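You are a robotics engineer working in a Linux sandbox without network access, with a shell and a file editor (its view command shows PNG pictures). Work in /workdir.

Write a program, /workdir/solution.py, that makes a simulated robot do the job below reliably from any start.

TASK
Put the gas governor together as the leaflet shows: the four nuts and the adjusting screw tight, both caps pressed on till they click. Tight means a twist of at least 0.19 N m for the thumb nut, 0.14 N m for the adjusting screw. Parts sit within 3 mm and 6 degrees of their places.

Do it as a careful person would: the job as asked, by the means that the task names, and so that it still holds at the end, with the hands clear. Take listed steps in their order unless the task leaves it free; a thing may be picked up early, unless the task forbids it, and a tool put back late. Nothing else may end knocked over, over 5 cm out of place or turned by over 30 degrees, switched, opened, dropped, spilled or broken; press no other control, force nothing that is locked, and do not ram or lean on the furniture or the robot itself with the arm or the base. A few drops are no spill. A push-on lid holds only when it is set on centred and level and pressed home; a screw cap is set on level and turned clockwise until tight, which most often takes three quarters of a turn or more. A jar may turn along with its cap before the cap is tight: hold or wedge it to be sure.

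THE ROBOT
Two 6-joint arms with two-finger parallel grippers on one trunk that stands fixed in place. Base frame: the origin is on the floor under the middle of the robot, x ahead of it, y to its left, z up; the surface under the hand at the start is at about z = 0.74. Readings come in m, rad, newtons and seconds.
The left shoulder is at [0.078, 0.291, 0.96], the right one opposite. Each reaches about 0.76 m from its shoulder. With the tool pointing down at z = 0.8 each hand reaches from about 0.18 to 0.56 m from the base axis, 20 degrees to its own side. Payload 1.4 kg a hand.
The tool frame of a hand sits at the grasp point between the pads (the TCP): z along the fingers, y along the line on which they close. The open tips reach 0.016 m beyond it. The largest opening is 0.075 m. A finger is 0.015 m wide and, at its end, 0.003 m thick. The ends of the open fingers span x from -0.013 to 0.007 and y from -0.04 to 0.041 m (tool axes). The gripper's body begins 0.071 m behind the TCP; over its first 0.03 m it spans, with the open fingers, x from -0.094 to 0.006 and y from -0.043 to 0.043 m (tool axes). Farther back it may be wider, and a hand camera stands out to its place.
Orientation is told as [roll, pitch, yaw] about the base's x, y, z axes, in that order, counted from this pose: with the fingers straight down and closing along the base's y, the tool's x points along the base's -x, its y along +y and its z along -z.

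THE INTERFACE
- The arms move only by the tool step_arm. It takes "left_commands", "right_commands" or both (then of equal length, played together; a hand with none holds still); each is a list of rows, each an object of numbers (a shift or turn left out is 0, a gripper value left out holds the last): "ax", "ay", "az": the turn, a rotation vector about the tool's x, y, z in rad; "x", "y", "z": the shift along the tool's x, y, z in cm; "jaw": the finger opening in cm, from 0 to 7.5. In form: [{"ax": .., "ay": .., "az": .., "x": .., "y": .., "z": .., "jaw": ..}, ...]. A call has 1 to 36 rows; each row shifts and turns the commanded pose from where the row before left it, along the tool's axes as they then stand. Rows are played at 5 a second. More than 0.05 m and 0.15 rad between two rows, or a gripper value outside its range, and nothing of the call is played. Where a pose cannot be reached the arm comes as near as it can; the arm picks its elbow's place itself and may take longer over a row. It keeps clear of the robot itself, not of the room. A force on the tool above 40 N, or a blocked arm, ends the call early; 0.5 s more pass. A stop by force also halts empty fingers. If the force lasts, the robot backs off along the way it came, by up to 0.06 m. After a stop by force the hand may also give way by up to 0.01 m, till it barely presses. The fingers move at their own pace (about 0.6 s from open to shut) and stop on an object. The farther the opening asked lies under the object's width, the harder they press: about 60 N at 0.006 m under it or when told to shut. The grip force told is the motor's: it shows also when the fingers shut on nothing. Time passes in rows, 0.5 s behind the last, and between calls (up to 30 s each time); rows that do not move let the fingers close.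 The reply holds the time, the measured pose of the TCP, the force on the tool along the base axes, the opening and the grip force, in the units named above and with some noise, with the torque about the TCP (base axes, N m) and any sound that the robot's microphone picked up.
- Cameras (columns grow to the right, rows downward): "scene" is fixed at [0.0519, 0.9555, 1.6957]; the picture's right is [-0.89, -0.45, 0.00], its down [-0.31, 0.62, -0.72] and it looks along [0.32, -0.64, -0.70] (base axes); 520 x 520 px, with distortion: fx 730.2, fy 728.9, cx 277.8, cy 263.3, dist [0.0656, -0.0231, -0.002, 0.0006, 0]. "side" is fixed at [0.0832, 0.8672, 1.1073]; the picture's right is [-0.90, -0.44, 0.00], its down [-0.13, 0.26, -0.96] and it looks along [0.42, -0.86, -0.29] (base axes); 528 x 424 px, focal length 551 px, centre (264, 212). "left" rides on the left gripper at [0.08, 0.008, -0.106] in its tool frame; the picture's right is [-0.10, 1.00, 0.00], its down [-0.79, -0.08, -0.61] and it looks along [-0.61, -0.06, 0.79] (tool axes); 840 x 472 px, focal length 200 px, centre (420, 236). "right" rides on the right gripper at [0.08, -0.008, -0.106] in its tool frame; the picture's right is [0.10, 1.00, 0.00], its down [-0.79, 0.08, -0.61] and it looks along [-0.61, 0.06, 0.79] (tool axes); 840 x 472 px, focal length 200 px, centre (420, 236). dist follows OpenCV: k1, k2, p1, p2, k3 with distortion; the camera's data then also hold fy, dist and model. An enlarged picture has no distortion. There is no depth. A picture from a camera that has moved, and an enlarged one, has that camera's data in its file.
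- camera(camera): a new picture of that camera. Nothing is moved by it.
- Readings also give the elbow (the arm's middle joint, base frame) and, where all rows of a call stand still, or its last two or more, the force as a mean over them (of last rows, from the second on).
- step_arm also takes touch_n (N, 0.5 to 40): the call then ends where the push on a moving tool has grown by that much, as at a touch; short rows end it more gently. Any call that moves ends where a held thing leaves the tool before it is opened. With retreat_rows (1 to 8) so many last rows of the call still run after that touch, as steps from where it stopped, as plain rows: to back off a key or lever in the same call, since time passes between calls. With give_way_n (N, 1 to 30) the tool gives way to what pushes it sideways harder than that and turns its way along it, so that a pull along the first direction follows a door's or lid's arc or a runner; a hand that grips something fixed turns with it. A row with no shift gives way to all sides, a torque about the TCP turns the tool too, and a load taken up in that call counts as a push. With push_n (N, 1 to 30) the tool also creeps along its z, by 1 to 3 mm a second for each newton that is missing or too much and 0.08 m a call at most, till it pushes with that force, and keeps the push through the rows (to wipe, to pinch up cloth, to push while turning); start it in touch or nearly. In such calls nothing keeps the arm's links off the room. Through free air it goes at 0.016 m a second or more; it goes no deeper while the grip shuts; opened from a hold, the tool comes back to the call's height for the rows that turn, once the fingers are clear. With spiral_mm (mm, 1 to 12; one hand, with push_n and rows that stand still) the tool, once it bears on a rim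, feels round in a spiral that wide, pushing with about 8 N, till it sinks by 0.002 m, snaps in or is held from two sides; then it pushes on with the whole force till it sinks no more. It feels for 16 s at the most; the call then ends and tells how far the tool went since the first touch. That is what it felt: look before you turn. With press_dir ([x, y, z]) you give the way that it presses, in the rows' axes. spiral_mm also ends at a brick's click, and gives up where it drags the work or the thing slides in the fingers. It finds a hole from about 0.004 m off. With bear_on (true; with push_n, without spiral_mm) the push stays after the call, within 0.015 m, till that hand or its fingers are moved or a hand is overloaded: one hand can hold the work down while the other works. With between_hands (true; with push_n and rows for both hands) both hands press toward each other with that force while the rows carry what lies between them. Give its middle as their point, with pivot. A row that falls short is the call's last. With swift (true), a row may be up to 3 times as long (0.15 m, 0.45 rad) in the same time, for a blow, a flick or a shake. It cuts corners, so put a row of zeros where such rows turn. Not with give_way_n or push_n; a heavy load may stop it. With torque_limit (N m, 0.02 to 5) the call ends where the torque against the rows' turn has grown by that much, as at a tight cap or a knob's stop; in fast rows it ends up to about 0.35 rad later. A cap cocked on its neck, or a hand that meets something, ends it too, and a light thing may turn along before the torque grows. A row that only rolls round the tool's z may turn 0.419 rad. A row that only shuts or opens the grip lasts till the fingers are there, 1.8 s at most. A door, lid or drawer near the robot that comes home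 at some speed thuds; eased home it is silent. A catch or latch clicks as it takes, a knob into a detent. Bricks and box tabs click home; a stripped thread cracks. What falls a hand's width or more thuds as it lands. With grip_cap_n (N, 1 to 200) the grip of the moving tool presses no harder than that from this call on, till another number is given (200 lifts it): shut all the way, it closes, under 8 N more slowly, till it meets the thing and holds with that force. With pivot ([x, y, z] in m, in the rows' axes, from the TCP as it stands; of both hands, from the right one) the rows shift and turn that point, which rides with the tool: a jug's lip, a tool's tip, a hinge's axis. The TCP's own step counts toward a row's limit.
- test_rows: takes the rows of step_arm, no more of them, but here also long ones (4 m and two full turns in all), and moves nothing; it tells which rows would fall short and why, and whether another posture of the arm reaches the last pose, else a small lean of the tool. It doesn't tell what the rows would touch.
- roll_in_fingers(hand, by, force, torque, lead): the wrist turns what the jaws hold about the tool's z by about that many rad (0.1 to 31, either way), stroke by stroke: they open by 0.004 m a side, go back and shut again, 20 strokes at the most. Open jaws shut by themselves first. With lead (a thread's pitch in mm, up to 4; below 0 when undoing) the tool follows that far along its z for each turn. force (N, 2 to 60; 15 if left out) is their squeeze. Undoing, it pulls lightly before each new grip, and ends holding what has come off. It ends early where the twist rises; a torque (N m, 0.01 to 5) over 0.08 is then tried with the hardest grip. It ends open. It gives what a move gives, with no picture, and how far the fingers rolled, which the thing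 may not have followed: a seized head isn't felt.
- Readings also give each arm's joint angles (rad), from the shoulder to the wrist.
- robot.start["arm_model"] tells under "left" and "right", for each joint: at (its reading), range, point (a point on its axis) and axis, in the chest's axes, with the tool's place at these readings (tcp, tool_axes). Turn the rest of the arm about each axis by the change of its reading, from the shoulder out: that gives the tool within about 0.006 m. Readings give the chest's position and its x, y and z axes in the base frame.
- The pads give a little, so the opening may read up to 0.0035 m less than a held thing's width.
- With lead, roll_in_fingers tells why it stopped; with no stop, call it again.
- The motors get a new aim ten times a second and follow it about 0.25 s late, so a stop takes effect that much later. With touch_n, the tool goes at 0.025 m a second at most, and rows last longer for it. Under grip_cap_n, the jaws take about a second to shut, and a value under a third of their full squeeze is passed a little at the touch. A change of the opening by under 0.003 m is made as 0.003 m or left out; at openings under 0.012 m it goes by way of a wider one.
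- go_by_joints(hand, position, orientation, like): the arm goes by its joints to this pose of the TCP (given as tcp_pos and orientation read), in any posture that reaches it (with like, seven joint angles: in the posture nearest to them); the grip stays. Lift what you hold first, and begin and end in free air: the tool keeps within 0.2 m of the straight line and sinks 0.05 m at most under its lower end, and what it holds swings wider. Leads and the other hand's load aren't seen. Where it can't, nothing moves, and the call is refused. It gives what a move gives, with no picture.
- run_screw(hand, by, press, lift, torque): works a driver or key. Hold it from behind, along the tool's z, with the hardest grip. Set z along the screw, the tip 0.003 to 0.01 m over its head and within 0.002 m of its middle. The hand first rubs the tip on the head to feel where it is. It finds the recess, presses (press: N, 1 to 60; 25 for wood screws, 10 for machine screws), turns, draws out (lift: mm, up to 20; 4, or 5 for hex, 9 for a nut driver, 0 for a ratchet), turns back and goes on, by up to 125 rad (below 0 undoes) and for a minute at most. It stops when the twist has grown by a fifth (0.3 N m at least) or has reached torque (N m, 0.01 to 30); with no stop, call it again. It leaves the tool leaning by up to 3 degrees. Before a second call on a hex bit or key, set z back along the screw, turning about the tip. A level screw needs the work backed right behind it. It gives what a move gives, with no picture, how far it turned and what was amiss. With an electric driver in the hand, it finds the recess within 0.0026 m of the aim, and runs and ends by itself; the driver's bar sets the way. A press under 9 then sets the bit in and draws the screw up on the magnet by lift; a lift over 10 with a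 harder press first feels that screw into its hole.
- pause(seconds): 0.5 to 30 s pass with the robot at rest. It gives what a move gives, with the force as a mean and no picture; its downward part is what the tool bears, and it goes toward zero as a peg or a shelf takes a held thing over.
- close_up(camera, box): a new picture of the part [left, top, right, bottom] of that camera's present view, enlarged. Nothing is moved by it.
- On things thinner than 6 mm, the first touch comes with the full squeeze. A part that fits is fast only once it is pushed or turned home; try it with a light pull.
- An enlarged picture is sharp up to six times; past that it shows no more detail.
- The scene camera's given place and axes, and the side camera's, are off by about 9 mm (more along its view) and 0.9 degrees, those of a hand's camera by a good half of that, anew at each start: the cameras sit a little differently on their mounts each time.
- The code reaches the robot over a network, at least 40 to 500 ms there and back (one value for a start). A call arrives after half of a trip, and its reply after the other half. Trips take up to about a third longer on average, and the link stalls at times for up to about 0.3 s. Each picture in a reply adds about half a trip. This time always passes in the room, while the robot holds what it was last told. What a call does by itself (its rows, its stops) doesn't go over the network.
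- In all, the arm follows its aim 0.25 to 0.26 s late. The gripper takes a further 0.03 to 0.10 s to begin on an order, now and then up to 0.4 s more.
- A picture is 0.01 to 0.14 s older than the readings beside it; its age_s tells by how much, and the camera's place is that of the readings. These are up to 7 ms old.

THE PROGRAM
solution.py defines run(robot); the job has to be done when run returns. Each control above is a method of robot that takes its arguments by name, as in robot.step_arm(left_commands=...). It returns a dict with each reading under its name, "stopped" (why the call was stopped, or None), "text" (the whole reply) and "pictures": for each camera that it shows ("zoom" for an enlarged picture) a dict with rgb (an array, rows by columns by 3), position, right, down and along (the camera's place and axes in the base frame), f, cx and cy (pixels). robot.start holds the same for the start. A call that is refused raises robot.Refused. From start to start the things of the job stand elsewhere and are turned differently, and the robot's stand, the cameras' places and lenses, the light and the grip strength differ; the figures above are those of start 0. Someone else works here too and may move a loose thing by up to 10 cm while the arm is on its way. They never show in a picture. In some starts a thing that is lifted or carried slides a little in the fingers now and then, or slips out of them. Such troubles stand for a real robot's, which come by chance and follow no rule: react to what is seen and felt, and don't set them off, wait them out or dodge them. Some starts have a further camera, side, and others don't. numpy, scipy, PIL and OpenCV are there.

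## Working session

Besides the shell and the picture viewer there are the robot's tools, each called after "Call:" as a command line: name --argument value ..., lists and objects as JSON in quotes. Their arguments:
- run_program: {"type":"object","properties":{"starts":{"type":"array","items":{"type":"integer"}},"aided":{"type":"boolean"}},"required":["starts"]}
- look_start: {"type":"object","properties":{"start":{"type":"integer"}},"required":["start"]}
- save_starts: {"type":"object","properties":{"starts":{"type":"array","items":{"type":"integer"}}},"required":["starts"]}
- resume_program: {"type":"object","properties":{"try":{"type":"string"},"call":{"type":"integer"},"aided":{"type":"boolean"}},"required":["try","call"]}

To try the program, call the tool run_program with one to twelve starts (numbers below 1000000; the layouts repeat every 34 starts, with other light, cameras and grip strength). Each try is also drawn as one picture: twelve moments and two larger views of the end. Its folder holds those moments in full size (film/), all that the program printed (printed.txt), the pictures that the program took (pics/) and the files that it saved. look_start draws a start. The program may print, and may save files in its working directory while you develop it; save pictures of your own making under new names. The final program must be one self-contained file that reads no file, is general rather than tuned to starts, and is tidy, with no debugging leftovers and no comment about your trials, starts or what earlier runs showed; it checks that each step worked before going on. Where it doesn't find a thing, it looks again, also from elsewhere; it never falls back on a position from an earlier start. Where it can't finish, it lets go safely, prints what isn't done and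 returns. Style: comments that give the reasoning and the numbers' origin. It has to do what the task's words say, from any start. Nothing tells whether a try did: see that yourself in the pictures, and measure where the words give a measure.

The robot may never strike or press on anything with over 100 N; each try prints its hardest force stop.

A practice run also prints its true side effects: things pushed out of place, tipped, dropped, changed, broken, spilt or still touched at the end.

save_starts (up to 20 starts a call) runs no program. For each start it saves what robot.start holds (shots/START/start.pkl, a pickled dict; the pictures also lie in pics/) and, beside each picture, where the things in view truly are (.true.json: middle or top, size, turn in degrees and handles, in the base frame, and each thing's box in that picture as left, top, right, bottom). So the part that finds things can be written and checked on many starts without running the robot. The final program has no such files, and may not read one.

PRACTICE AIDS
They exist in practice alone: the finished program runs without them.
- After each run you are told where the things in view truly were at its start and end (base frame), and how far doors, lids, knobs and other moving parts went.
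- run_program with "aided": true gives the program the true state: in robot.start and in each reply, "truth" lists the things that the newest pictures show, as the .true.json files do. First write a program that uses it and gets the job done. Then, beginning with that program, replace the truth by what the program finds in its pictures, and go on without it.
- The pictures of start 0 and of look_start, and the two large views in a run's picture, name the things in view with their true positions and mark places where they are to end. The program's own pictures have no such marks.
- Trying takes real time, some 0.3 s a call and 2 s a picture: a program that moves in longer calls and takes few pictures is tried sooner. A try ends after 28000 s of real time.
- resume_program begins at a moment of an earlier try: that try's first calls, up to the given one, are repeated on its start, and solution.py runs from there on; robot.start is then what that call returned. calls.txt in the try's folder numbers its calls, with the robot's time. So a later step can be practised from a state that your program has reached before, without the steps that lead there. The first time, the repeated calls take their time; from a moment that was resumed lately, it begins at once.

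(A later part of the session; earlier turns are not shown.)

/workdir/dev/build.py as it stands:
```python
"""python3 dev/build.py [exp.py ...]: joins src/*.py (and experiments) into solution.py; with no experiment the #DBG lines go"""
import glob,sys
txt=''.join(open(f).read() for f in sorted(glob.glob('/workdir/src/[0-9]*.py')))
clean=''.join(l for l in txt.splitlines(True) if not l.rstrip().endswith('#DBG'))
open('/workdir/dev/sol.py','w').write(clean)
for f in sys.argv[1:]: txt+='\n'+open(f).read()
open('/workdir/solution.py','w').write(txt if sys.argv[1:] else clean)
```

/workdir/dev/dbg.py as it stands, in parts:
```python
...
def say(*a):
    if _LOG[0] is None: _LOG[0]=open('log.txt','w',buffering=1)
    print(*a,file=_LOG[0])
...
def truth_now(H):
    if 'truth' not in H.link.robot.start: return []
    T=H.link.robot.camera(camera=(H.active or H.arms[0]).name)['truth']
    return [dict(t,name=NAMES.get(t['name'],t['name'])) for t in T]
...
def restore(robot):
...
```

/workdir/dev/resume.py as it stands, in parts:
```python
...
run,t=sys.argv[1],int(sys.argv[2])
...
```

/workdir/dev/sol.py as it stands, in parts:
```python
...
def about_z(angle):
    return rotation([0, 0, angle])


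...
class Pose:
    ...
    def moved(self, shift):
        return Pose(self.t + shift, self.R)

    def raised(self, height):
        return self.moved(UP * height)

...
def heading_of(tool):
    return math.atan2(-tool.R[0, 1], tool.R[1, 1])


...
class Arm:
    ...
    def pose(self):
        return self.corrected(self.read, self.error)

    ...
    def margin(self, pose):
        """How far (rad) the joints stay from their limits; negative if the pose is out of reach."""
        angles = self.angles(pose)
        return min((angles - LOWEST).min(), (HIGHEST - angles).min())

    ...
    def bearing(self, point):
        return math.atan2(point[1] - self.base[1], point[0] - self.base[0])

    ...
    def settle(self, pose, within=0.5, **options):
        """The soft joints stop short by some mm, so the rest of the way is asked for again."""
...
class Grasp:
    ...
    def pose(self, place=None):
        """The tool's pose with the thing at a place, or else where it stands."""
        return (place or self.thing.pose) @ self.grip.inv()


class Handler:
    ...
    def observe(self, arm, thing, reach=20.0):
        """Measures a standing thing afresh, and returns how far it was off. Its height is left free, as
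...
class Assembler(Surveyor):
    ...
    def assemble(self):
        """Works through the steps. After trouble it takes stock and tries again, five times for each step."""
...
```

```bash
cd /workdir; cat src/60_handling.py
```

```text
# ---------------------------------------------------------------- picking up and setting down

class Lost(Trouble):
    """A thing is not where it was thought to be. Its pose is dropped, so that it is looked for."""

    def __init__(self, thing, how='is not where it was'):
        super().__init__(f'the {thing.name} {how}')
        thing.pose = None


# For each part: its width where it is gripped, the height of the fingertips over its foot, and the
# squeeze (N). The tips stay just above any shoulder, and high enough to clear the governor.
HOLDS = {
    'body': (33.8, 27.0, 200), 'filter ring': (36.0, 19.0, 30), 'valve spindle': (8.0, 35.5, 40),
    'diaphragm': (26.8, 5.0, 3), 'spring': (24.0, 22.0, 25), 'spring button': (26.0, 5.5, 25),
    'cover': (36.0, 36.0, 200), 'thumb nut': (24.0, 4.0, 30), 'adjusting screw': (24.0, 13.5, 30),
    'dust cap': (43.0, 11.0, 25), 'test point cap': (15.0, 7.0, 25),
}
# Where along its axis a toppled part is gripped, and its width there.
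WAISTS = {'filter ring': (17, 36.0), 'valve spindle': (21, 12.4), 'spring': (19, 24.0), 'spring button': (10, 26.0),
          'thumb nut': (9.5, 24.0), 'adjusting screw': (10, 28.5), 'dust cap': (14, 43.0), 'test point cap': (10, 15.0)}
RUBBER = 'diaphragm'  # the whole of it narrows in a grip, by about 1 mm for each newton
BEAM = 172.0  # the beam that carries the arms ends just short of this x
TILTS = np.radians([0, 12, 22, 30, 37, 43, 48])  # beyond the last one the camera meets the bench
# Leaning back, the hand's slide meets it at 35 degrees. From the one limit to the other, the hand turns a
# toppled part so far that it falls the rest of the way.
RIGHTING = np.radians([46, -31])


class Grasp:
    """A way to hold a thing; `grip` is the thing's pose in the tool frame. The body is wider than the jaws
    open, so it is taken by the wall between its bore and a side, or the end of a port."""

    def __init__(self, arm, thing, heading, tilt, side=0):
        self.arm, self.thing, self.tilt = arm, thing, tilt
        self.width, tip, self.squeeze = HOLDS[thing.name]
        self.rise = thing.shape.height - tip + 14
        # The part's axis crosses the pads 5 mm behind their tips, whose lower corner is at `tip`.
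        pads = 5 * math.cos(tilt) + 6 * abs(math.sin(tilt))
        spot = thing.pose @ [0, 0, tip + pads]
        self.posture = Pose()  # how it is to be set down
        if thing.toppled:
            waist, self.width = WAISTS[thing.name]
            spot = thing.pose @ [0, 0, waist]
            spot[2] = max(spot[2], TABLE + 2.5 + pads)
            self.rise = thing.posts[:, 3].max() - spot[2] + pads + 14
        if side:
            # The inner finger's edges meet the bore 16.2 mm from its axis, if their middle is abreast of it.
            self.width += 23.9 * math.sin(heading - thing.pose.yaw) ** 2
            spot += about_z(heading) @ [8 * tilt - 4.5, side * (16.2 + self.width / 2), 0]
        axes = pointing_down(heading, tilt)
        self.grip = Pose(spot - axes @ [0, 0, Gripper.TIP - 5], axes).inv() @ thing.pose
        if thing.toppled:
            self.lay(tilt)
        self.opening = self.width + 12
        self.room = self.score = None

    def lay(self, tilt):
        """Plans to set the thing down as it lies in the fingers when the hand has this tilt."""
        held = Pose(R=pointing_down(0, tilt) @ self.grip.R)
        leaning = self.thing.shape.leaning(held.lean)
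        self.posture = Pose(leaning.t, about_z(-held.azimuth) @ held.R)

    def pose(self, place=None):
        """The tool's pose with the thing at a place, or else where it stands."""
        return (place or self.thing.pose) @ self.grip.inv()


class Handler:
    def __init__(self, robot):
        self.link = Link(robot)
        self.arms = [Arm(self.link, 'left'), Arm(self.link, 'right')]
        self.bench = Bench()
        self.reserved = []
        self.active = None  # the arm that is out over the bench

    # moving about

    def move(self, arm, pose, **options):
        if arm.held is self.bench.body:
            options.setdefault('stride', 12)  # it is near the arm's payload
        for _ in range(3):
            stopped = arm.line(pose, **options)['stopped']
            if not stopped:
                return
            self.feel(arm)
            if 'left the tool' not in stopped:  # a light grip may lose touch for a moment and yet hold
                break
        raise Trouble(f'the {arm.name} arm was stopped on its way')

    def feel(self, arm):
        """Checks by the jaws' opening that a held thing is still between them."""
        self.link.rest()
        grasp = arm.grasp
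        if grasp and grasp.width - arm.opening > max(3.5, 0.35 * grasp.width):
            arm.grasp = None
            self.bench.things.append(grasp.thing)
            raise Lost(grasp.thing, 'is not in the fingers')

    def above(self, arm, pose):
        """The pose lifted until the fingers and their load clear everything on the bench."""
        lowest = (pose @ [0, 0, Gripper.TIP])[2] - 5
        if arm.grasp:
            load = pose @ arm.grasp.grip
            lowest = min(lowest, load.t[2] - arm.held.shape.radius * math.sin(load.lean))
            lowest -= 20 * arm.held.toppled  # room for the hand to swing
        return arm.drawn_in(pose.raised(max(0.0, self.bench.ceiling() - lowest)))

    def travel(self, arm, goal, opening=None):
        """Goes up, across and down, after getting the other arm out of the way. Empty jaws open meanwhile."""
        if self.active not in (None, arm):
            self.park(self.active)
        self.active, opening = arm, None if arm.grasp else opening
        for leg, pose in enumerate([self.above(arm, arm.pose), self.above(arm, goal), goal]):
            step = arm.pose.inv() @ pose
            if np.linalg.norm(step.t) > 4 or np.linalg.norm(rotvec(step.R)) > 0.03:
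                self.move(arm, pose, opening=opening if leg else None)
        if opening is not None and abs(arm.opening - opening) > 2:
            arm.jaws(opening)

    def park(self, arm):
        self.active = None
        self.travel(arm, self.above(arm, Pose([250, 430 * arm.side, 950], pointing_down(0.6 * arm.side))))
        self.active = None

    def room(self, arm, pose, opening, rise, things, bend=BEND):
        """The least room that the hand has at a pose and on its way there from above; negative if
        a joint comes within 2 degrees of its limit, or the elbow is bent by less than `bend`."""
        hover = pose.raised(rise)
        if min(arm.margin(pose), arm.margin(hover)) < 0.035 or min(arm.bend(pose), arm.bend(hover)) < bend:
            return -100.0
        hull = Gripper(opening).hull()
        points, top = pose @ hull, self.above(arm, hover)
        path = np.vstack([points, hover.moved((top.t - hover.t) / 2) @ hull, hover @ hull])
        rear = points[hull[:, 2] < -40]
        return min(clearance(path, things), rear[:, 2].min() - TABLE, points[:, 0].min() - BEAM,
                   self.bench.room(points))

    def grasps(self, thing, arms, tilts, things, bend=BEND):
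        """All ways to take a thing that leave the hand 3 mm of room, the best first."""
        found = []
        for arm in arms:
            bearing = arm.bearing(thing.pose.t)
            ways = [(bearing + turn, 0) for turn in np.radians(np.arange(-105, 106, 15))]
            if thing.name == 'body':
                ways = [(thing.pose.yaw + k * math.pi / 2, side) for k in range(4) for side in (1, -1)]
            elif math.sin(thing.pose.lean) > 0.7:
                ways = [(thing.pose.azimuth, 0), (thing.pose.azimuth + math.pi, 0)]
            for heading, side in ways:
                for tilt in tilts if arm.distance(thing.pose.t) < 740 else ():
                    grasp = Grasp(arm, thing, heading, tilt, side)
                    pose = grasp.pose()
                    grasp.room = self.room(arm, pose, grasp.opening, grasp.rise, things, bend)
                    if grasp.room > 3:
                        grasp.score = (min(grasp.room, 14) + 40 * min(arm.margin(pose), 0.12) - 12 * abs(tilt)
                                       + 25 * min(arm.bend(pose), 0.8) - 1.5 * abs(wrap(heading - bearing)))
                        if thing.name == RUBBER:  # narrowed along a side, it still spans the studs
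                            grasp.score -= 12 * abs(wrap(heading - thing.pose.yaw, math.pi / 2))
                        found.append(grasp)
        return sorted(found, key=lambda grasp: -grasp.score)

    def onward_grasps(self, thing, arms, things, bend=BEND):
        """The grasps that get on with the job: from straight above, or for a toppled thing those that right it."""
        if not thing.toppled:
            return self.grasps(thing, arms, TILTS[:1], things, bend)
        grasps = self.grasps(thing, arms, RIGHTING, things, bend)
        for grasp in grasps:
            grasp.lay(RIGHTING.sum() - grasp.tilt)
        return [grasp for grasp in grasps if grasp.posture.lean < thing.pose.lean - 1]

    # seeing; a right fit finds half of an outline or more, a wrong one under a third

    def observe(self, arm, thing, reach=20.0):
        """Measures a standing thing afresh, and returns how far it was off. Its height is left free, as
        the arm is a few mm off in that too. A poor fit is followed by a wider search."""
        shape, fits = thing.shape, []
        others = [(other.shape, other.pose) for other in self.bench.others(thing)]
        for reach, turn in ((reach, 0.05), (32, 0.4)):
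            view = arm.look(thing.pose @ [0, 0, shape.height / 2], shape.size + reach / 2)
            fits.append(locate(view, shape, thing.pose, reach, shape.doubts(thing.pose, 5, 0.006), others,
                               yaws=shape.yaws(turn, 0.05, thing.pose.lean), ranges=(0.975, 1, 1.025), level=True))
            log('observe', thing.name, fits[-1], fits[-1].pose.t - thing.pose.t, view, [(shape, fits[-1].pose, others)])  #DBG
            if fits[-1].support > 0.43:
                break
        fit, before = max(fits, key=lambda fit: fit.support), thing.pose
        if fit.support * allowance(before) < 0.35:
            raise Lost(thing)
        # Any lean that the fit adds is the camera's. It is taken out about the upper part, where the hand works.
        upper = Pose([0, 0, 0.75 * shape.height])
        turn = about_z(rotvec(fit.pose.R @ before.R.T)[2])
        thing.pose = Pose(fit.pose @ upper.t, turn @ before.R) @ upper.inv()
        thing.steady = not thing.toppled
        return np.linalg.norm(thing.pose.t - before.t)

    def glance(self, arm):
        """Before the hand goes down: a thing nearby that has left its place may now be in the way."""
        for thing in self.bench.vacated(Plan([arm.look()])):
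            if np.linalg.norm(thing.pose.t[:2] - arm.pose.t[:2]) < 200:
                raise Lost(thing)

    def inspect(self, arm):
        """Measures how the held thing lies in the fingers, and returns whether it showed there. It may
        have slid along the pads, or swung round the line on which they close."""
        self.feel(arm)
        grasp, shape = arm.grasp, arm.held.shape
        if arm.held.name == RUBBER:
            shape = shape.squashed(unit(grasp.grip.R[1] * [1, 1, 0]), min(1.0, (arm.opening + 0.2) / grasp.width))
        expected, pads = arm.pose @ grasp.grip, arm.pose @ Pose([0, 0, Gripper.TIP - 5])
        view = arm.look(expected @ [0, 0, shape.height / 2], shape.size + 5)
        view.blockers.pop()
        sigmas = [1.5, 1.5, 1.0, 0.03, 0.03, shape.yaw_doubt]
        fit = locate(view, shape, expected, 3, sigmas, yaws=shape.yaws(0.05))
        fit = refine(view, shape, fit.pose, sigmas, prior=expected, reach=1.0)
        if fit.support < 0.55:
            others = [locate(view, shape, pads @ Pose(R=rotation([0, swing, 0])) @ pads.inv() @ expected, 10,
                             [3, 3, 3, 0.08, 0.08, shape.yaw_doubt], yaws=shape.yaws(0.1),
                             ranges=(0.95, 0.975, 1, 1.025, 1.05), keep=1) for swing in np.arange(-4, 5) * 0.09]
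            # The best of many tries always gains a little, so it has to gain more than that.
            fit = max([fit] + others, key=lambda other: other.support + 0.1 * (other is fit))
        seen = arm.pose.inv() @ fit.pose
        log('inspect', arm.held.name, fit, np.r_[seen.t - grasp.grip.t, np.degrees(rotvec(seen.R @ grasp.grip.R.T))], view, [(shape, fit.pose)])  #DBG
        if fit.support > 0.35:
            grasp.grip = seen
        return fit.support > 0.35

    # taking and leaving

    def lower(self, arm, pose, force, stride=1.5):
        """Sinks slowly toward a pose until something bears `force`. Returns how far above it the tool ends.
        The joints' friction can pass for a touch, so one counts only if the next try gets no farther."""
        for _ in range(6):
            before = arm.pose.t[2]
            stopped = arm.line(pose, stride=stride, touch_n=force)['stopped']
            rd(arm, 'lower')  #DBG
            if arm.pose.t[2] < pose.t[2] + 1 or arm.pose.t[2] > before - (0.8 if stopped else 0.1):
                break
        return arm.pose.t[2] - pose.t[2]

    def pick(self, grasp):
        arm, thing = grasp.arm, grasp.thing
        self.travel(arm, self.above(arm, grasp.pose().raised(grasp.rise)), grasp.opening)
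        self.glance(arm)
        self.move(arm, grasp.pose().raised(grasp.rise))
        if self.observe(arm, thing) > 12:
            raise Trouble(f'the {thing.name} has moved')
        arm.settle(grasp.pose().raised(grasp.rise - 8), 0.8)
        if self.observe(arm, thing, 6) > 5:
            raise Trouble(f'the {thing.name} has moved')
        thing.steady = False
        if self.lower(arm, grasp.pose(), 8, stride=4) < 3:
            arm.settle(grasp.pose(), 0.8, stride=4, touch_n=10)
            arm.jaws(0, grip_cap_n=grasp.squeeze)
            rd(arm, 'shut')  #DBG
        if arm.opening > grasp.width + 4:
            arm.jaws(grasp.opening)
            self.move(arm, arm.pose.raised(grasp.rise), stride=8)
            raise Lost(thing, 'or something near it stopped the fingers')
        arm.grasp, grasp.grip = grasp, arm.pose.inv() @ thing.pose
        self.bench.things.remove(thing)
        self.move(arm, arm.pose.raised(12), stride=4)
        self.inspect(arm)

    def release(self, arm, gap=4.0):
        """Opens a little and draws the fingers straight up, clear of the thing."""
        grasp, arm.grasp = arm.grasp, None
        arm.jaws(max(grasp.width + 2 * gap, 15))
        self.move(arm, arm.drawn_in(arm.pose.raised(grasp.rise)), stride=8)

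    def set_down(self, arm, place):
        grasp, thing = arm.grasp, arm.held
        self.travel(arm, self.above(arm, grasp.pose(place)))
        self.glance(arm)
        self.inspect(arm)
        self.move(arm, grasp.pose(place).raised(14))
        arm.settle(grasp.pose(place).raised(8), 1.5)
        self.lower(arm, grasp.pose(place).raised(-12), 9 if thing is self.bench.body else 4)
        thing.pose = thing.settled(arm.pose @ grasp.grip)
        self.bench.things.append(thing)
        self.release(arm)
        self.observe(arm, thing)

    @contextmanager
    def keeping_free(self, stand_in):
        """Meanwhile nothing is set down where this thing would stand."""
        self.reserved.append(stand_in)
        try:
            yield
        finally:
            self.reserved.pop()

    def free_place(self, grasp, takers, strict):
        """Where a thing, held in this way, can be set down: best, or if `strict` only, where one of
        `takers` gets it from above, some 350 mm from its base. None if there is no place."""
        arm, thing = grasp.arm, grasp.thing
        heading = heading_of(grasp.pose(grasp.posture))
        least = 3 if thing.toppled else 7  # room for the hand, which has to come near the bench to right a thing
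        things = self.bench.others(thing) + self.reserved
        posts = np.vstack([other.posts for other in things] + [np.zeros(4)])
        spots = np.mgrid[245:640:15, -560:560:15].reshape(2, -1).T.astype(float)
        free = (np.linalg.norm(spots[:, None] - posts[:, :2], axis=2) - posts[:, 2]).min(1)
        free = np.minimum(free, self.bench.on_mat[Plan.cells(spots)]) - thing.shape.radius
        reach = np.min([abs(np.linalg.norm(spots - taker.base, axis=1) - 355) for taker in takers], 0)
        stretch = np.linalg.norm(spots - arm.base, axis=1) - 450
        cost = (4 * np.maximum(45 - free, 0) + 3 * np.maximum(reach - 70, 0) + 3 * np.maximum(stretch, 0)
                + 0.2 * np.linalg.norm(spots - thing.pose.t[:2], axis=1))
        good = (free > 16) & (stretch < 170) & (reach < (125 if strict else 250))
        for spot in spots[good][np.argsort(cost[good])][:250]:
            for turn in (0, 0.4, -0.4, 0.8, -0.8, 1.3, -1.3):
                place = standing(spot, arm.bearing(spot) + turn - heading) @ grasp.posture
                if self.room(arm, grasp.pose(place), grasp.width + 8, grasp.rise, things) > least:
                    # The place is only known to some mm, so the taker needs room to spare.
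                    there = Thing(thing.name, thing.settled(place))
                    if not strict or any(way.room > least + 1 for way in
                                         self.onward_grasps(there, takers, things, BEND + 0.15)):
                        return place
                    if not there.toppled:  # an upright one is as good or bad at any turn
                        break
        return None

    def shift(self, thing, takers, strict):
        """Brings a thing to a free place, with the hand tilted if need be. Returns whether there was a way."""
        return self.carry(self.grasps(thing, self.arms, TILTS, self.bench.others(thing), 0.0), takers, strict)

    def carry(self, grasps, takers, strict):
        """Uses the best of these grasps for which there is a free place."""
        for grasp in sorted({(grasp.arm, grasp.tilt): grasp for grasp in reversed(grasps)}.values(),
                            key=lambda grasp: -grasp.score):
            place = self.free_place(grasp, takers, strict)
            if place:
                say('shift', grasp.thing.name, grasp.thing.pose.t[:2], place.t[:2], round(math.degrees(grasp.thing.pose.lean)), round(math.degrees(place.lean)), grasp.arm.name, round(math.degrees(grasp.tilt)))  #DBG
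                self.pick(grasp)
                self.set_down(grasp.arm, place)
                return True
        return False

    def free(self, thing):
        """Moves a neighbour that keeps the hands from a thing. Returns whether there was one."""
        near = [other for other in self.bench.others(thing, self.bench.body)
                if np.linalg.norm(other.pose.t - thing.pose.t) < 160 + other.shape.radius]
        with self.keeping_free(Thing('cover', thing.pose)):
            return any(self.grasps(thing, self.arms, TILTS, self.bench.others(thing, other), 0.0)
                       and self.shift(other, self.arms, False) for other in near)

    def fetch(self, thing, takers):
        """Returns the one of `takers` that then holds the thing from straight above. A part that is
        stuck on the governor is first stood on the bench, where it comes to lie level."""
        for _ in range(7):
            arms = self.arms if thing.toppled else takers
            grasps = self.onward_grasps(thing, arms, self.bench.others(thing))
            if thing.toppled:
                if self.carry(grasps, arms, True) or self.carry(grasps, arms, False):
                    continue
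            elif grasps and thing.pose.t[2] < TABLE + 20:
                self.pick(grasps[0])
                return grasps[0].arm
            if not (self.shift(thing, arms, True) or self.shift(thing, arms, False) or self.free(thing)):
                break
        raise Trouble(f'the {thing.name} could not be brought within reach')

    def empty_hands(self):
        for arm in self.arms:
            if arm.grasp:
                self.set_down(arm, self.free_place(arm.grasp, [arm], False) or arm.held.pose)
```

```bash
cd /workdir; cat src/70_survey.py; cat dev/dbg.py dev/main.py dev/resume.py
```

```text
# ---------------------------------------------------------------- finding the things

# Survey poses: the TCP's distance from the arm's base, its height, the tool's tilt, and bearings
# (outward is positive). The near ring sees the bench's front edge, the far one stays above the leaflet.
SCAN = [(280, 965, 0.0, (0.5, -0.15, -0.8)), (445, 1030, 0.35, (-0.75, -0.2, 0.35))]
# Calibration views of the body: the camera's distance from the arm's base, bearing, height and twist.
# They differ in every joint, so that the joints' errors can be told apart.
SIGHTS = [(210, 0, 1040, 0), (290, 0.35, 1000, 0.8), (290, -0.3, 990, -0.8), (230, -0.7, 1000, 0.8),
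          (300, -0.7, 1010, -0.8), (280, -0.4, 980, 0), (330, 0.1, 1020, 0.3)]
FREE = [40, 40, 40, 0.1, 0.1, 0.1]  # sigmas of a fit that leaves the whole pose open
QUARTERS = [Pose(R=about_z(k * math.pi / 2)) for k in range(4)]


def quarter_scores(view, shape, pose):
    """The body's block looks alike after each quarter turn. The ports' edges tell two of the four
    from the others, and the colour of the brass nipple (or its red cap) tells those two apart."""
    nipple = [[NIPPLE[0] + 2 * math.cos(a), 2 * math.sin(a), z] for a in range(6) for z in (47, 50, 53)]
    tones = view.tones
    warmth = tones[..., 1] - mat_tone(tones)[1]
    scores = []
    for turned in (pose @ quarter for quarter in QUARTERS):
        pixels = view.project(turned @ nipple)
        u, v = pixels[view.within(pixels)].astype(int).T
        shown = len(u) and view.unhidden(turned @ [[*NIPPLE, NIPPLE_TOP + 8]], [(shape, turned)] + view.blockers)[0]
        scores.append(refine(view, shape, turned, FREE).support + 0.2 * (warmth[v, u].mean() if shown else 0.1))
    return np.array(scores)


class Surveyor(Handler):
    def scan(self, swerve=0.0):
        """Takes each arm through the survey poses, and yields its views."""
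        for arm in sorted(self.arms, key=lambda arm: arm is not self.active):
            for distance, height, tilt, bearings in SCAN:
                for bearing in arm.side * (np.array(bearings) + swerve):
                    place = arm.base + distance * np.array([math.cos(bearing), math.sin(bearing)])
                    self.travel(arm, Pose([*place, height], pointing_down(bearing, tilt)), 75)
                    yield arm.look()

    def overviews(self):
        """The fixed camera sees the whole bench unless an arm is in its way; then the hands look round."""
        for swerve in (0, 0.25):
            for arm in self.arms:
                self.park(arm)
            picture = self.link.robot.camera(camera='scene')['pictures']['scene']
            yield View(picture, camera_of(picture))
            yield from self.scan(swerve)

    def spot_body(self, view):
        """Tries the body's outline all over the bench, in tiles small enough to keep its perspective."""
        half = 0.1 * (view.camera.t[2] - TABLE) + 15
        spots = np.mgrid[190 + half:740:2 * half, half - 600:600:2 * half].reshape(2, -1).T
        fits = [locate(view, self.bench.body.shape, standing(spot), half + 5, [30, 30, 5, 0.01, 0.01, 0.1],
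                       yaws=np.radians(np.arange(0, 180, 7.5)), keep=1, level=True)
                for spot in spots if view.within(view.project(standing(spot).t), -30)
                and np.linalg.norm(spot - view.camera.t[:2]) < 1.8 * (view.camera.t[2] - TABLE)]
        return max([fit for fit in fits if fit.shown > 200], key=lambda fit: fit.support, default=Fit(None, 0, 0))

    def calibrate_arm(self, arm, fixed):
        """Looks at the body from all round, and fits the arm's error to that. The first arm also settles
        where the body stands; for the second one that is `fixed`. Returns scores for its quarter turns."""
        body, sightings, scores = self.bench.body, {}, np.zeros(4)
        arm.error = 0 * arm.error
        for sight in SIGHTS * 2:  # one that fails is tried again when the others have narrowed the search
            distance, bearing, height, twist = sight
            place = arm.base + distance * np.array([math.cos(bearing), arm.side * math.sin(bearing)])
            middle = body.pose @ [0, 0, 30]
            pose = arm.drawn_in(arm.aimed(np.array([*place, height]), middle, twist))
            if sight in sightings or arm.margin(pose) < 0:
                continue
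            self.travel(arm, pose, 75)
            doubt = (1.2, 0.8, 0.4)[min(len(sightings), 2)]
            view = arm.look(middle, 75 + 55 * doubt)
            fit = Fit(None, 0.0, 0)
            for roll in (0, 0.07, -0.07):  # the picture may also be turned about the line of sight
                start = Pose(middle, rotation(roll * unit(middle - view.camera.t))) @ body.pose.moved(-middle)
                near = locate(view, body.shape, start, 70 * doubt, FREE, yaws=body.shape.yaws(0.2 * doubt),
                              ranges=1 + np.arange(-5, 6) * 0.03 * doubt, keep=3)
                fit = max(fit, refine(view, body.shape, near.pose, FREE, reach=3), key=lambda fit: fit.support)
                if fit.support > 0.62:
                    break
            log('calibrate', arm.name, fit, fit.pose.t - body.pose.t)  #DBG
            if fit.support > 0.5:
                before = arm.error
                sighting = arm.read, view.camera.inv() @ fit.pose
                pose, misfit = arm.calibrate([*sightings.values(), sighting], body.pose, fixed)
                if misfit.max() > 6:  # in units of the joints' play
                    arm.error = before
                    say('misfit', misfit)  #DBG
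                    continue
                body.pose, sightings[sight] = pose, sighting
                scores += quarter_scores(view, body.shape, fit.pose)
        if len(sightings) < 5:
            raise Lost(body)
        return scores

    def calibrate(self):
        """The readings are some degrees off; the body, being large and angular, shows by how much."""
        body = self.bench.body
        for arm in self.arms:
            self.park(arm)
            arm.calibrate_mount()
        for view in self.overviews():
            fit = self.spot_body(view)
            log('spot', 'body', fit, fit.pose and fit.pose.t)  #DBG
            # Other things on the bench match up to a third of the body's outline.
            for _ in range(2 if fit.support > 0.38 else 0):
                body.pose = standing(fit.pose.t, fit.pose.yaw)
                near, far = sorted(self.arms, key=lambda arm: arm.distance(body.pose.t))
                try:
                    scores = self.calibrate_arm(near, False) + self.calibrate_arm(far, True)
                except Lost:
                    picture = self.link.robot.camera(camera='scene')['pictures']['scene']
                    fit = self.spot_body(View(picture, camera_of(picture)))
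                    continue
                say('quarters', scores)  #DBG
                body.pose = body.pose @ QUARTERS[scores.argmax()]
                return
        raise Trouble('the body was not found')

    def face(self, spot, radius):
        """An arm whose camera has a near, steep and free view of a spot."""
        arm = self.active
        if arm:
            camera = arm.camera(arm.read, arm.error)
            around = spot + [[x, y, z] for x in (-radius, radius) for y in (-radius, radius) for z in (0, radius)]
            seen = camera.inv() @ around
            if (np.linalg.norm(spot[:2] - camera.t[:2]) < 190 and camera.t[2] < TABLE + 280
                    and np.all(abs(seen[:, :2]) < seen[:, 2:] * [1.3, 1.1]) and np.all(seen[:, 1] < -0.13 * seen[:, 2])):
                return arm
        arm = min(self.arms, key=lambda arm: arm.distance(spot))
        place = spot + 95 * unit([*(arm.base - spot[:2]), 0]) + (self.bench.ceiling() - TABLE + 168) * UP
        place[0] = max(place[0], BEAM + 60)
        pose = arm.drawn_in(arm.aimed(place, spot))
        self.travel(arm, arm.drawn_in(arm.aimed(pose @ arm.mount.t, spot)), 75)
        return arm

    def match(self, view, thing, lean, spot, reach):
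        """The best fit of a thing that rests near a spot with this lean, at any turn."""
        shape, others = thing.shape, [(other.shape, other.pose) for other in self.bench.others(thing)]
        pose, ranges = standing(spot) @ shape.leaning(lean), (0.96, 0.98, 1, 1.02, 1.04)
        sigmas = shape.doubts(pose, 7, 0.008)
        if not lean:
            yaws = shape.yaws(min(shape.symmetry, math.pi) / 2, 0.08)
            return locate(view, shape, pose, reach, sigmas, others, yaws, ranges, level=True)
        # A gleaming stem passes for a rim seen edge on, so each eighth of the turn gets its own fit.
        sectors = [yaws for yaws in np.array_split(shape.yaws(math.pi, 0.08, lean), 8) if len(yaws)]
        fit = max((locate(view, shape, pose, reach + shape.height / 4, sigmas, others, yaws, ranges, level=True)
                   for yaws in sectors), key=lambda fit: fit.support)
        # Such a plain outline is also found on the leaflet and on other parts, but not with mat all round.
        fit.support *= allowance(pose) * (mat_round(view, shape, fit.pose) > 0.78)
        return fit

    def examine(self, spot, things, radius):
        """Tells which of these things, if any, stands at a spot. If it was missing, its pose is noted."""
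        arm = self.face(spot, radius)
        view = arm.look(spot + 0.4 * radius * UP, 1.4 * radius + 15)
        # One thing of each kind: a missing one, or else the nearest, which may be all that there is here.
        things = sorted(things, key=lambda thing: -np.linalg.norm(thing.pose.t - spot) if thing.pose else 0)
        found = [(thing, self.match(view, thing, lean, spot, 0.4 * radius + 10))
                 for thing in {thing.name: thing for thing in things}.values()
                 for lean in ([0.0] if thing.steady else thing.leans)]
        # A short outline is easily found in a part of a longer one.
        thing, fit = max(found, key=lambda item: item[1].support * item[1].shown ** 0.25 * (item[1].shown > 35))
        log('examine', thing.name, fit, np.r_[fit.pose.t, math.degrees(fit.pose.lean), sorted([item[1].support for item in found])[-2:]], view, [(thing.shape, fit.pose)])  #DBG
        if fit.support > 0.45 and fit.shown > 35 and not thing.pose:
            turn = quarter_scores(view, thing.shape, fit.pose).argmax() if thing is self.bench.body else 0
            thing.pose = thing.settled(fit.pose) @ QUARTERS[turn]

    def survey(self, swerve=0.0):
        """Maps the bench, forgets things that have left their places, and looks for all that are missing."""
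        plan = Plan(list(self.scan(swerve)))
        for thing in self.bench.vacated(plan):
            thing.pose = None
        for large, disc, least, radius in ((True, 90, 4000, 75), (False, 30, 50, 25)):
            things = [thing for thing in self.bench.things if (thing.shape.radius > 40) == large]
            spots = [spot for spot in plan.islands(self.bench.others(), disc, least)
                     if spot[0] > BEAM and min(arm.distance(spot) for arm in self.arms) < 730]
            # Across the bench from the hand that is out. Last come spots that may be bits of furniture, or
            # belong to the next workplace, which begins at y = 570.
            for spot in sorted(spots, key=lambda spot: (abs(spot[1]) > 570, self.bench.room(spot[None]) < 25,
                                                        -spot[1] * self.active.side)):
                if not all(thing.pose for thing in things):
                    self.examine(spot, things, radius)
        for thing in self.bench.missing():
            thing.steady = False
        self.bench.chart(plan, np.array([arm.base for arm in self.arms]))
import pickle as _pk, time as _time, os as _os, traceback as _tb
from PIL import Image as _Im
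np.set_printoptions(precision=2,suppress=True,linewidth=170,floatmode='fixed')
NAMES={'governor body':'body','governor cover':'cover'}
def overlay(view,items):
    im=view.rgb.copy()
    for shape,pose,*others in items:
        pts,_=view.visible_edges(shape,pose,others[0] if others else ())
        for u,w in view.project(pose@pts):
            if abs(u)<3000 and abs(w)<3000: cv2.circle(im,(int(round(u*8)),int(round(w*8))),9,(255,0,255),-1,cv2.LINE_AA,3)
    return im
_N=[0];_LOG=[None];_T={};_H=[None]
def say(*a):
    if _LOG[0] is None: _LOG[0]=open('log.txt','w',buffering=1)
    print(*a,file=_LOG[0])
def log(tag,name,fit,delta,view=None,items=()):
    _N[0]+=1
    say('#%d'%_N[0],tag,name,'%.2f/%d'%(fit.support,fit.shown),delta)
    if view is not None:
        _os.makedirs('dbg',exist_ok=True)
        _Im.fromarray(overlay(view,items)).save('dbg/%03d.jpg'%_N[0],quality=80)
def rd(a,tag=''):
    r=a.link.reply
    say('t%.0f'%r['time_s'],a.name[0],tag,'p',a.pose.t,'F',a.reading('wrist_force'),'w%.1f g%.0f'%(a.opening,a.reading('grasp_force')),(r['stopped'] or '')[:60])
_call=Link.call
def _logged(self,control,**a):
    r=_call(self,control,**a)
    for l in r['text'].split('\n'):
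        if not l.startswith(('time_s','left','right','chest','stopped')) and l.strip() and 'mean' not in l: say('  >> t%.0f'%r['time_s'],l[:200])
    if r['stopped'] and 'changed by as much' not in r['stopped']: say('  STOP t%.0f'%r['time_s'],r['stopped'][:200])
    return r
Link.call=_logged
def truth_now(H):
    if 'truth' not in H.link.robot.start: return []
    T=H.link.robot.camera(camera=(H.active or H.arms[0]).name)['truth']
    return [dict(t,name=NAMES.get(t['name'],t['name'])) for t in T]
def check(H,step):
    T=truth_now(H);b=[t for t in T if t['name']=='body'] or [t for t in T if t['name']=='cover']
    if not b: return
    b=b[0];P=standing(np.array(b['centre'][:2])*1000,math.radians(b['yaw']))
    c=[(P.inv()@[*np.array(t['centre'][:2])*1000,1000*t['foot_top_z'][0]],t) for t in T if t['name']==step.name]
    if not c: return say('TRUE',step.name,'hidden')
    p,t=min(c,key=lambda c:np.linalg.norm(c[0][:2]-step.at))
    say('TRUE',step.name,np.round(p-[*step.at,0]),'seat',step.seat,'tilt',t['tilt'],'rel %.0f'%math.degrees(wrap(math.radians(t['yaw']-b['yaw']))),'body',P.t[:2],b['yaw'])
def check_survey(H):
    say('surveyed',H.link.reply['time_s'],[(t.name,t.pose and np.round(t.pose.t[:2]).tolist()) for t in H.bench.things])
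def dump(H):
    link=H.link;_os.makedirs('state',exist_ok=True)
    st=dict(arms=[(a.mount.t,a.mount.R,a.error,a.lens) for a in H.arms],things=[(t.name,t.pose and (t.pose.t,t.pose.R)) for t in H.bench.things],
        maps=(H.bench.on_mat.astype('f2'),H.bench.unblocked.astype('f2')),active=H.active and H.active.name,steps=[(s.placed,s.turned) for s in H.steps],t=link.reply['time_s'])
    _pk.dump(st,open('state/%04d.pkl'%link.reply['time_s'],'wb'))
def restore(robot):
    import zlib,base64
    D=_pk.loads(zlib.decompress(base64.b64decode(STATE)))
    H=Assembler.__new__(Assembler);H.link=Link(robot);H.bench=Bench();H.reserved=[];H.arms=[]
    for name,(t,R,e,lens) in zip(('left','right'),D['arms']):
        a=Arm.__new__(Arm);a.link,a.name,a.side=H.link,name,1 if name=='left' else -1
        a.base=np.array([60.,300.*a.side]);a.mount=Pose(t,R);a.error=np.array(e);a.lens=lens;a.grasp=None;H.arms.append(a)
    H.active={'left':H.arms[0],'right':H.arms[1],None:None}[D['active']]
    H.bench.things=[Thing(n,p and Pose(*p)) for n,p in D['things']];b=H.bench.body=[t for t in H.bench.things if t.name=='body'][0]
    H.bench.on_mat,H.bench.unblocked=[cv2.resize(m.astype('f4')*2,None,fx=3,fy=3)[1:,1:][:430,:760] for m in D['maps']]
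    S=leaflet();k=len(S)-len(D['steps']);H.steps=S[k:]
    for s in S[:k]: b.shape=b.shape.plus(SHAPES[s.name],(*s.at,s.seat))
    H.built=b.shape
    for s,(p,t) in zip(H.steps,D['steps']): s.placed,s.turned=p,t
    H.note(H.steps[0],H.steps[0].placed)
    H.calibrate=lambda:None;H.link.call('pause',seconds=.5)
    return H
def run(robot):
    t0=_time.time();H=Assembler(robot)
    try: H.assemble();say('DONE',H.link.reply['time_s'],'real',round(_time.time()-t0))
    except Exception as e:
        say('FAILED',repr(e),H.link.reply['time_s'],'real',round(_time.time()-t0));say(_tb.format_exc()[-900:])
    H.leave()
"""python3 dev/resume.py RUN TIME : writes dev/_state.py from the dump at that time, prints the call number"""
import sys,re,pickle,zlib,base64,glob,numpy as np
run,t=sys.argv[1],int(sys.argv[2])
f=min(glob.glob(f'/workdir/runs/{run}/state/*.pkl'),key=lambda f:abs(int(f[-8:-4])-t))
D=pickle.load(open(f,'rb'));D['maps']=[np.clip(m[::3,::3]/2,-120,120).astype('i1') for m in D['maps']]
calls=[l.split() for l in open(f'/workdir/runs/{run}/calls.txt') if re.match(r'\s*\d+ ',l)]
print([' '.join(c) for c in calls if abs(float(c[1])-D['t'])<1.2],D['t'],len(D['steps']))
open('/workdir/dev/_state.py','w').write('STATE=%r\n'%base64.b64encode(zlib.compress(pickle.dumps(D))))
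```

```bash
cd /workdir; grep -n "STEP\|TRUE" runs/048_start71/log.txt | tail -20; awk '/STEP cover/{f=1} f' runs/048_start71/log.txt | grep -v "sink" | cut -c1-170 | head -90; ls runs/048_start71 runs/048_start71/state
```

```text
41:STEP filter ring 254.3
65:TRUE filter ring [ 0.00  0.00 12.00] seat 12 tilt 0 rel -14 body [339.00 171.00] -24.0
68:STEP valve spindle 302.6
105:TRUE valve spindle [-1.00 -0.00 12.00] seat 12 tilt 0 rel -94 body [339.00 171.00] -24.0
108:STEP diaphragm 366.9
132:TRUE diaphragm [ 3.00  6.00 70.00] seat 46 tilt 0 rel 0 body [339.00 171.00] -24.0
135:TRUE diaphragm [ 2.00  6.00 70.00] seat 46 tilt 0 rel 0 body [339.00 171.00] -24.0
136:TRUE diaphragm [ 0.00  0.00 46.00] seat 46 tilt 0 rel -1 body [339.00 171.00] -24.0
142:TRUE diaphragm [ 0.00  0.00 46.00] seat 46 tilt 0 rel -1 body [339.00 171.00] -24.0
145:STEP spring 489.4
168:TRUE spring [ 0.00  0.00 60.00] seat 60 tilt 0 rel 157 body [339.00 171.00] -24.0
171:STEP spring button 546.0
192:TRUE spring button [ 0.00  0.00 93.00] seat 93 tilt 0 rel -17 body [339.00 171.00] -24.0
195:STEP cover 598.7
STEP cover 598.7
shift cover [478.64  11.88] [350.00 355.00] 0 0 left 22
#92 observe cover 0.79/389 [-0.35  0.35  2.61]
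#93 observe cover 0.78/380 [-0.56 -1.42 -0.09]
t613 l lower p [473.83  15.08 796.50] F [-0.10 -0.80  0.30] w47.9 g0 
t615 l shut p [473.52  13.84 794.88] F [0.40 1.20 0.70] w34.8 g58 
#94 inspect cover 0.75/339 [-0.25 -0.40  0.40  0.21 -0.51  0.21]
#95 inspect cover 0.70/339 [ 0.01 -0.01  0.09  0.01  0.03  0.02]
t628 l lower p [346.23 354.51 791.45] F [-1.80 -1.20  1.00] w34.7 g58 stopped in row 8 (left hand): the force on the tool changed 
t629 l lower p [346.55 354.49 791.31] F [-2.10  0.00  1.60] w34.7 g58 stopped in row 2 (left hand): the force on the tool changed 
#96 observe cover 0.79/389 [-0.12  0.47 -0.90]
#97 observe cover 0.83/407 [ 1.52 -0.68  0.88]
#98 observe cover 0.83/399 [ 0.29  0.12 -0.04]
t646 l lower p [352.59 353.33 792.29] F [ 0.10 -0.30  0.30] w47.7 g0 
t648 l shut p [351.88 354.43 791.34] F [-0.30 -0.50 -0.20] w34.7 g58 
#99 inspect cover 0.79/344 [ 0.51  0.64  0.22 -0.27 -0.04  0.02]
#100 inspect cover 0.78/344 [ 0.01 -0.04  0.04  0.03  0.03  0.08]
#101 observe body 0.63/602 [ 3.28 -0.95 -0.29]
#102 observe body 0.62/602 [ 0.48 -0.31  0.12]
#103 inspect cover 0.74/344 [ 0.04  0.00 -0.05 -0.01  0.05 -0.02]
ends cover [-0.30  0.16 21.67] [0 0]
ends cover [-0.19 -0.00 21.82] [0.80 0.00]
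ends cover [-0.69  1.06 21.97] [0.25 0.76]
ends cover [-0.72 -0.06 21.54] [-0.65  0.47]
ends cover [-0.82 -0.37 21.67] [-0.65 -0.47]
ends cover [-0.32 -0.89 22.00] [ 0.25 -0.76]
#104 inspect cover 0.77/341 [-0.25  0.00 -0.03  0.04 -0.20  1.66]
#105 observe body 0.57/600 [-0.65 -0.20  0.65]
#106 inspect cover 0.77/342 [ 0.01  0.01 -0.03  0.00  0.03  0.04]
ends cover [-0.33  0.03 21.30] [0 0]
ends cover [ 0.99 -0.05 21.30] [1.50 0.00]
ends cover [ 0.62  1.21 21.11] [1.06 1.06]
ends cover [-0.08  1.84 21.31] [0.00 1.50]
ends cover [-0.81  0.87 21.24] [-1.06  1.06]
ends cover [-1.02  0.54 21.10] [-1.50  0.00]
ends cover [-1.35 -0.86 21.13] [-1.06 -1.06]
ends cover [-1.15 -1.18 21.18] [-0.00 -1.50]
ends cover [ 0.38 -0.78 21.40] [ 1.06 -1.06]
#107 inspect cover 0.79/342 [-0.32 -0.05 -0.07  0.06 -0.37  0.51]
#108 observe body 0.58/599 [-0.70  0.13 -0.09]
#109 inspect cover 0.78/342 [ 0.02 -0.01 -0.02  0.02  0.01  0.05]
ends cover [-0.27  0.56 21.31] [0 0]
ends cover [ 0.75  1.19 21.25] [0.97 0.53]
ends cover [ 0.46  1.53 21.40] [0.19 1.08]
ends cover [-0.47  1.08 21.29] [-0.73  0.82]
ends cover [-0.79  0.13 21.06] [-1.10 -0.06]
ends cover [-1.41 -0.83 21.17] [-0.64 -0.89]
ends cover [-0.31 -1.16 21.49] [ 0.30 -1.06]
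ends cover [ 0.20 -1.03 21.22] [ 1.01 -0.43]
TROUBLE the cover does not go in 959.1
#110 caught cover 0.53/92 [-3.74  1.73 58.51 15.23]
#111 caught cover 0.71/80 [-1.16  0.50 60.56 14.11]
FAILED StopIteration() 968.6 real 806
Traceback (most recent call last):
  File "solution.py", line 2072, in run
    try: H.assemble();say('DONE',H.link.reply['time_s'],'real',round(_time.time()-t0))
         ~~~~~~~~~~^^
  File "solution.py", line 1957, in assemble
    self.search_governor(step)
    ~~~~~~~~~~~~~~~~~~~~^^^^^^
  File "solution.py", line 1798, in search_governor
    part = next(thing for thing in self.bench.missing() if thing.name == step.name)
StopIteration

#112 inspect cover 0.77/343 [-0.44 -0.10  0.04  0.12 -0.44  0.25]
t980 l lower p [351.04 354.30 791.17] F [-2.00  0.50 -0.90] w34.5 g57 stopped in row 9 (left hand): the force on the tool changed 
t981 l lower p [350.95 354.73 791.34] F [1.50 0.00 0.90] w34.5 g57 stopped in row 2 (left hand): the force on the tool changed 
#113 observe cover 0.83/405 [0.10 0.95 0.21]
runs/048_start71:
calls.txt
dbg
film
film.png
log.txt
pics
printed.txt
solution.py
state

runs/048_start71/state:
0208.pkl
0254.pkl
0302.pkl
0366.pkl
0489.pkl
0546.pkl
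0598.pkl
```

```bash
cd /workdir; for d in runs/04[238]_start*; do echo -n "$(basename $d) "; awk '/STEP cover/{f=1} /STEP thumb/{f=0} f' $d/log.txt | grep -E "observe body|^ends|TRUE" | head -14 | sed -E 's/#[0-9]+ observe body/O/; s/ends cover/E/; s/TRUE cover.*body/T/; s/  */ /g' | tr '\n' ' ' | cut -c1-330; echo; done
```

```text
042_start0 O 0.50/646 [ 0.10 -2.44 1.75] E [ 0.11 0.95 -0.86] [0 0] T [363.00 281.00] 86.0 O 0.60/689 [-0.70 1.59 -0.99] 

042_start1 O 0.48/592 [-1.60 0.20 -2.06] E [-0.16 -0.25 2.93] [0 0] T [393.00 178.00] 1.0 O 0.58/682 [ 0.98 -0.43 2.68] 

042_start2 O 0.68/669 [2.64 7.73 5.13] E [-0.39 -0.32 21.71] [0 0] E [ 1.32 -0.69 21.44] [0.80 0.00] E [ 0.92 0.30 21.52] [0.25 0.76] E [-0.18 0.60 21.31] [-0.65 0.47] E [-1.60 -0.23 21.58] [-0.65 -0.47] E [ 0.07 -0.96 21.58] [ 0.25 -0.76] O 0.58/665 [-0.12 0.33 1.93] E [ 0.37 0.33 20.60] [0 0] E [ 1.10 0.58 20.55] [1.50 0.00] E [ 1.39 1.2

042_start4 O 0.62/630 [-0.70 -1.02 0.02] E [0.27 0.31 0.64] [0 0] T [441.00 260.00] -91.0 O 0.66/708 [ 0.74 -0.48 0.63] 

042_start5 O 0.49/624 [0.89 0.39 0.27] E [-0.28 0.44 -0.45] [0 0] T [433.00 316.00] 92.0 O 0.59/704 [-0.76 0.15 0.23] 

042_start6 O 0.59/510 [5.30 3.29 0.43] E [ 0.76 -0.34 21.93] [0 0] E [ 1.06 0.27 21.93] [0.80 0.00] E [ 0.45 0.75 21.81] [0.25 0.76] E [-1.22 0.15 -0.39] [-0.65 0.47] T [349.00 -13.00] 0.0 O 0.57/694 [-0.29 1.19 0.13] 

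042_start7 O 0.46/638 [-0.35 1.65 1.57] E [-0.16 -0.32 -0.02] [0 0] T [400.00 222.00] 82.0 O 0.53/708 [ 0.24 -0.55 0.12] 

042_start8 O 0.60/674 [ 0.19 -0.96 -0.54] E [ 0.13 0.15 22.25] [0 0] E [ 1.25 -0.43 22.13] [0.80 0.00] E [0.09 1.00 0.42] [0.25 0.76] T [400.00 411.00] 18.0 O 0.61/667 [0.24 2.13 0.66] 

043_start11 O 0.59/729 [1.10 2.10 3.60] O 0.59/729 [ 0.16 -0.51 0.10] E [ 0.22 0.21 19.25] [0 0] E [ 0.81 0.52 19.15] [0.80 0.00] E [ 0.43 0.90 19.11] [0.25 0.76] E [-0.77 0.05 -2.50] [-0.65 0.47] T [342.00 -12.00] 90.0 O 0.62/685 [-1.78 1.75 -2.39] 

043_start13 O 0.56/634 [-1.56 -1.60 -2.78] O 0.56/634 [-0.81 -0.72 -0.07] E [ 1.20 -0.64 1.93] [0 0] T [433.00 197.00] -15.0 O 0.59/726 [ 0.28 -0.84 2.30] 

043_start16 O 0.64/657 [0.94 5.31 0.99] O 0.62/658 [-0.53 0.16 0.07] E [ 1.46 0.94 22.20] [0 0] E [ 0.47 0.45 -0.41] [0.80 0.00] T [335.00 12.00] 90.0 O 0.56/666 [0.66 0.98 0.52] 

043_start18 O 0.50/628 [-0.23 2.07 -1.16] O 0.51/628 [0.27 0.38 0.04] E [ 0.04 -0.78 1.71] [0 0] T [313.00 56.00] -90.0 O 0.60/711 [-0.70 -2.16 2.13] 

043_start19 O 0.59/636 [-2.33 -0.56 -3.89] O 0.59/636 [-0.47 -0.20 -0.06] E [-0.22 0.28 0.92] [0 0] T [358.00 -9.00] 90.0 O 0.61/628 [-0.34 0.68 1.38] 

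043_start44 O 0.60/586 [3.55 1.73 1.73] O 0.61/586 [ 0.61 0.00 -0.08] E [-0.96 0.14 0.83] [0 0] T [346.00 18.00] 0.0 O 0.60/722 [0.16 2.59 1.76] 

043_start46 O 0.60/638 [ 0.09 -0.30 -0.74] O 0.59/636 [-1.26 -0.69 0.46] E [-0.75 -0.55 0.31] [0 0] T [362.00 -8.00] 0.0 O 0.63/695 [-1.64 -1.31 0.54] 

043_start48 O 0.41/623 [ 0.46 -1.63 0.62] O 0.42/624 [ 0.46 -1.40 0.38] O 0.42/623 [-0.07 0.09 0.16] O 0.43/622 [-0.02 0.04 0.08] E [-0.30 0.00 -0.47] [0 0] T [396.00 460.00] 26.0 O 0.58/622 [-0.16 1.09 0.64] 

043_start51 O 0.63/613 [ 0.32 -0.57 0.08] E [ 0.15 -0.14 -0.20] [0 0] T [344.00 -3.00] 0.0 O 0.64/658 [0.22 0.30 0.72] 

043_start9 O 0.57/634 [ 0.34 -1.73 -0.21] O 0.58/634 [ 0.58 -0.19 -0.04] E [-0.36 0.30 0.98] [0 0] T [315.00 53.00] -90.0 O 0.58/727 [ 0.01 -0.19 0.78] 

048_start68 O 0.57/588 [ 1.04 3.20 -0.41] O 0.57/587 [ 0.59 -0.55 -0.13] E [-0.62 0.29 0.66] [0 0] T [312.00 -29.00] 1.0 O 0.63/727 [0.46 0.75 1.52] 

048_start70 O 0.60/560 [1.50 0.89 0.27] O 0.59/560 [ 0.12 -0.58 -0.03] E [-0.09 -0.17 0.22] [0 0] T [313.00 53.00] -90.0 O 0.56/655 [-0.62 -1.27 0.74] 

048_start71 O 0.63/602 [ 3.28 -0.95 -0.29] O 0.62/602 [ 0.48 -0.31 0.12] E [-0.30 0.16 21.67] [0 0] E [-0.19 -0.00 21.82] [0.80 0.00] E [-0.69 1.06 21.97] [0.25 0.76] E [-0.72 -0.06 21.54] [-0.65 0.47] E [-0.82 -0.37 21.67] [-0.65 -0.47] E [-0.32 -0.89 22.00] [ 0.25 -0.76] O 0.57/600 [-0.65 -0.20 0.65] E [-0.33 0.03 21.30] [0 0] E [ 0.99 -0

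048_start72 O 0.53/588 [-0.25 1.14 1.41] O 0.53/588 [0.32 0.56 0.00] E [ 0.02 0.06 -0.13] [0 0] T [441.00 260.00] -91.0 O 0.58/692 [0.07 0.57 0.19] 

048_start74 O 0.66/523 [4.65 2.57 2.84] O 0.64/521 [ 0.85 0.26 -0.05] E [ 0.17 -0.08 -1.11] [0 0] T [348.00 -13.00] 0.0 O 0.55/693 [-0.19 1.09 0.08] 

048_start77 O 0.62/638 [-0.44 0.31 0.04] E [0.44 0.16 0.44] [0 0] T [314.00 52.00] -90.0 O 0.60/701 [-1.20 -1.70 0.16] 

048_start80 O 0.62/651 [-0.14 0.86 0.65] O 0.62/651 [-0.15 -0.59 -0.18] E [ 0.50 -0.35 0.12] [0 0] T [361.00 -9.00] 0.0 O 0.62/709 [-0.77 -1.65 0.26] 

048_start82 O 0.55/638 [ 1.10 -1.13 -0.14] O 0.53/638 [0.20 0.78 0.05] E [-0.25 0.37 0.65] [0 0] T [396.00 460.00] 26.0 O 0.65/604 [-0.90 1.63 1.07] 

048_start83 O 0.66/640 [-3.91 2.26 -2.24] O 0.65/640 [-0.29 0.85 -0.12] E [-1.04 0.14 21.84] [0 0] E [ 1.16 0.66 24.56] [0.80 0.00] E [ 0.56 1.14 24.35] [0.25 0.76] E [ 0.36 0.55 24.17] [-0.65 0.47] E [-0.84 -0.19 23.57] [-0.65 -0.47] E [-0.03 -0.65 23.39] [ 0.25 -0.76] O 0.65/641 [-1.57 2.72 0.85] O 0.65/640 [-0.86 1.34 0.01] E [-0.65 0.21

048_start84 O 0.65/623 [-2.74 2.49 -2.11] O 0.64/622 [-0.39 -0.69 0.04] E [ 1.07 -0.38 0.85] [0 0] T [359.00 -7.00] 0.0 O 0.60/686 [1.02 0.87 1.56] 
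```

```bash
cd /workdir; python3 dev/resume.py 048_start71 598; cat > dev/e17.py <<'EOF'
def run(robot):
    H=restore(robot)
    def peck(arm,step,goal,misses):
        body=H.bench.body;P0=body.pose
        ahead=about_z(heading_of(goal))[:,0]
        say('heading',math.degrees(heading_of(goal)),'bearing',math.degrees(arm.bearing(goal.t)),'body',P0.t,math.degrees(P0.yaw))
        for fwd,h in ((0,67),(20,67),(40,67),(0,67),(0,45),(0,30)):
            p=goal.moved(fwd*ahead).raised(h)
            say('fwd',fwd,'h',h,'margin',arm.margin(p))
            arm.settle(p,0.7,stride=6)
            body.pose=P0
            try:
                H.observe(arm,body,8);H.observe(arm,body,4)
                say('   =>',body.pose.t-P0.t,math.degrees(body.pose.yaw-P0.yaw))
            except Trouble as t: say('   lost')
            T=truth_now(H)
            say([(t['name'],t['centre'],t['yaw']) for t in T if t['name'] in('body','cover')])
        raise KeyError
    H.peck=peck
    try: H.assemble()
    except KeyError: pass
EOF
python3 dev/build.py dev/_state.py dev/dbg.py dev/e17.py
```

```text
['501 598.7 s pause', '502 598.8 s close_up', '503 599.8 s close_up'] 598.7 8
```

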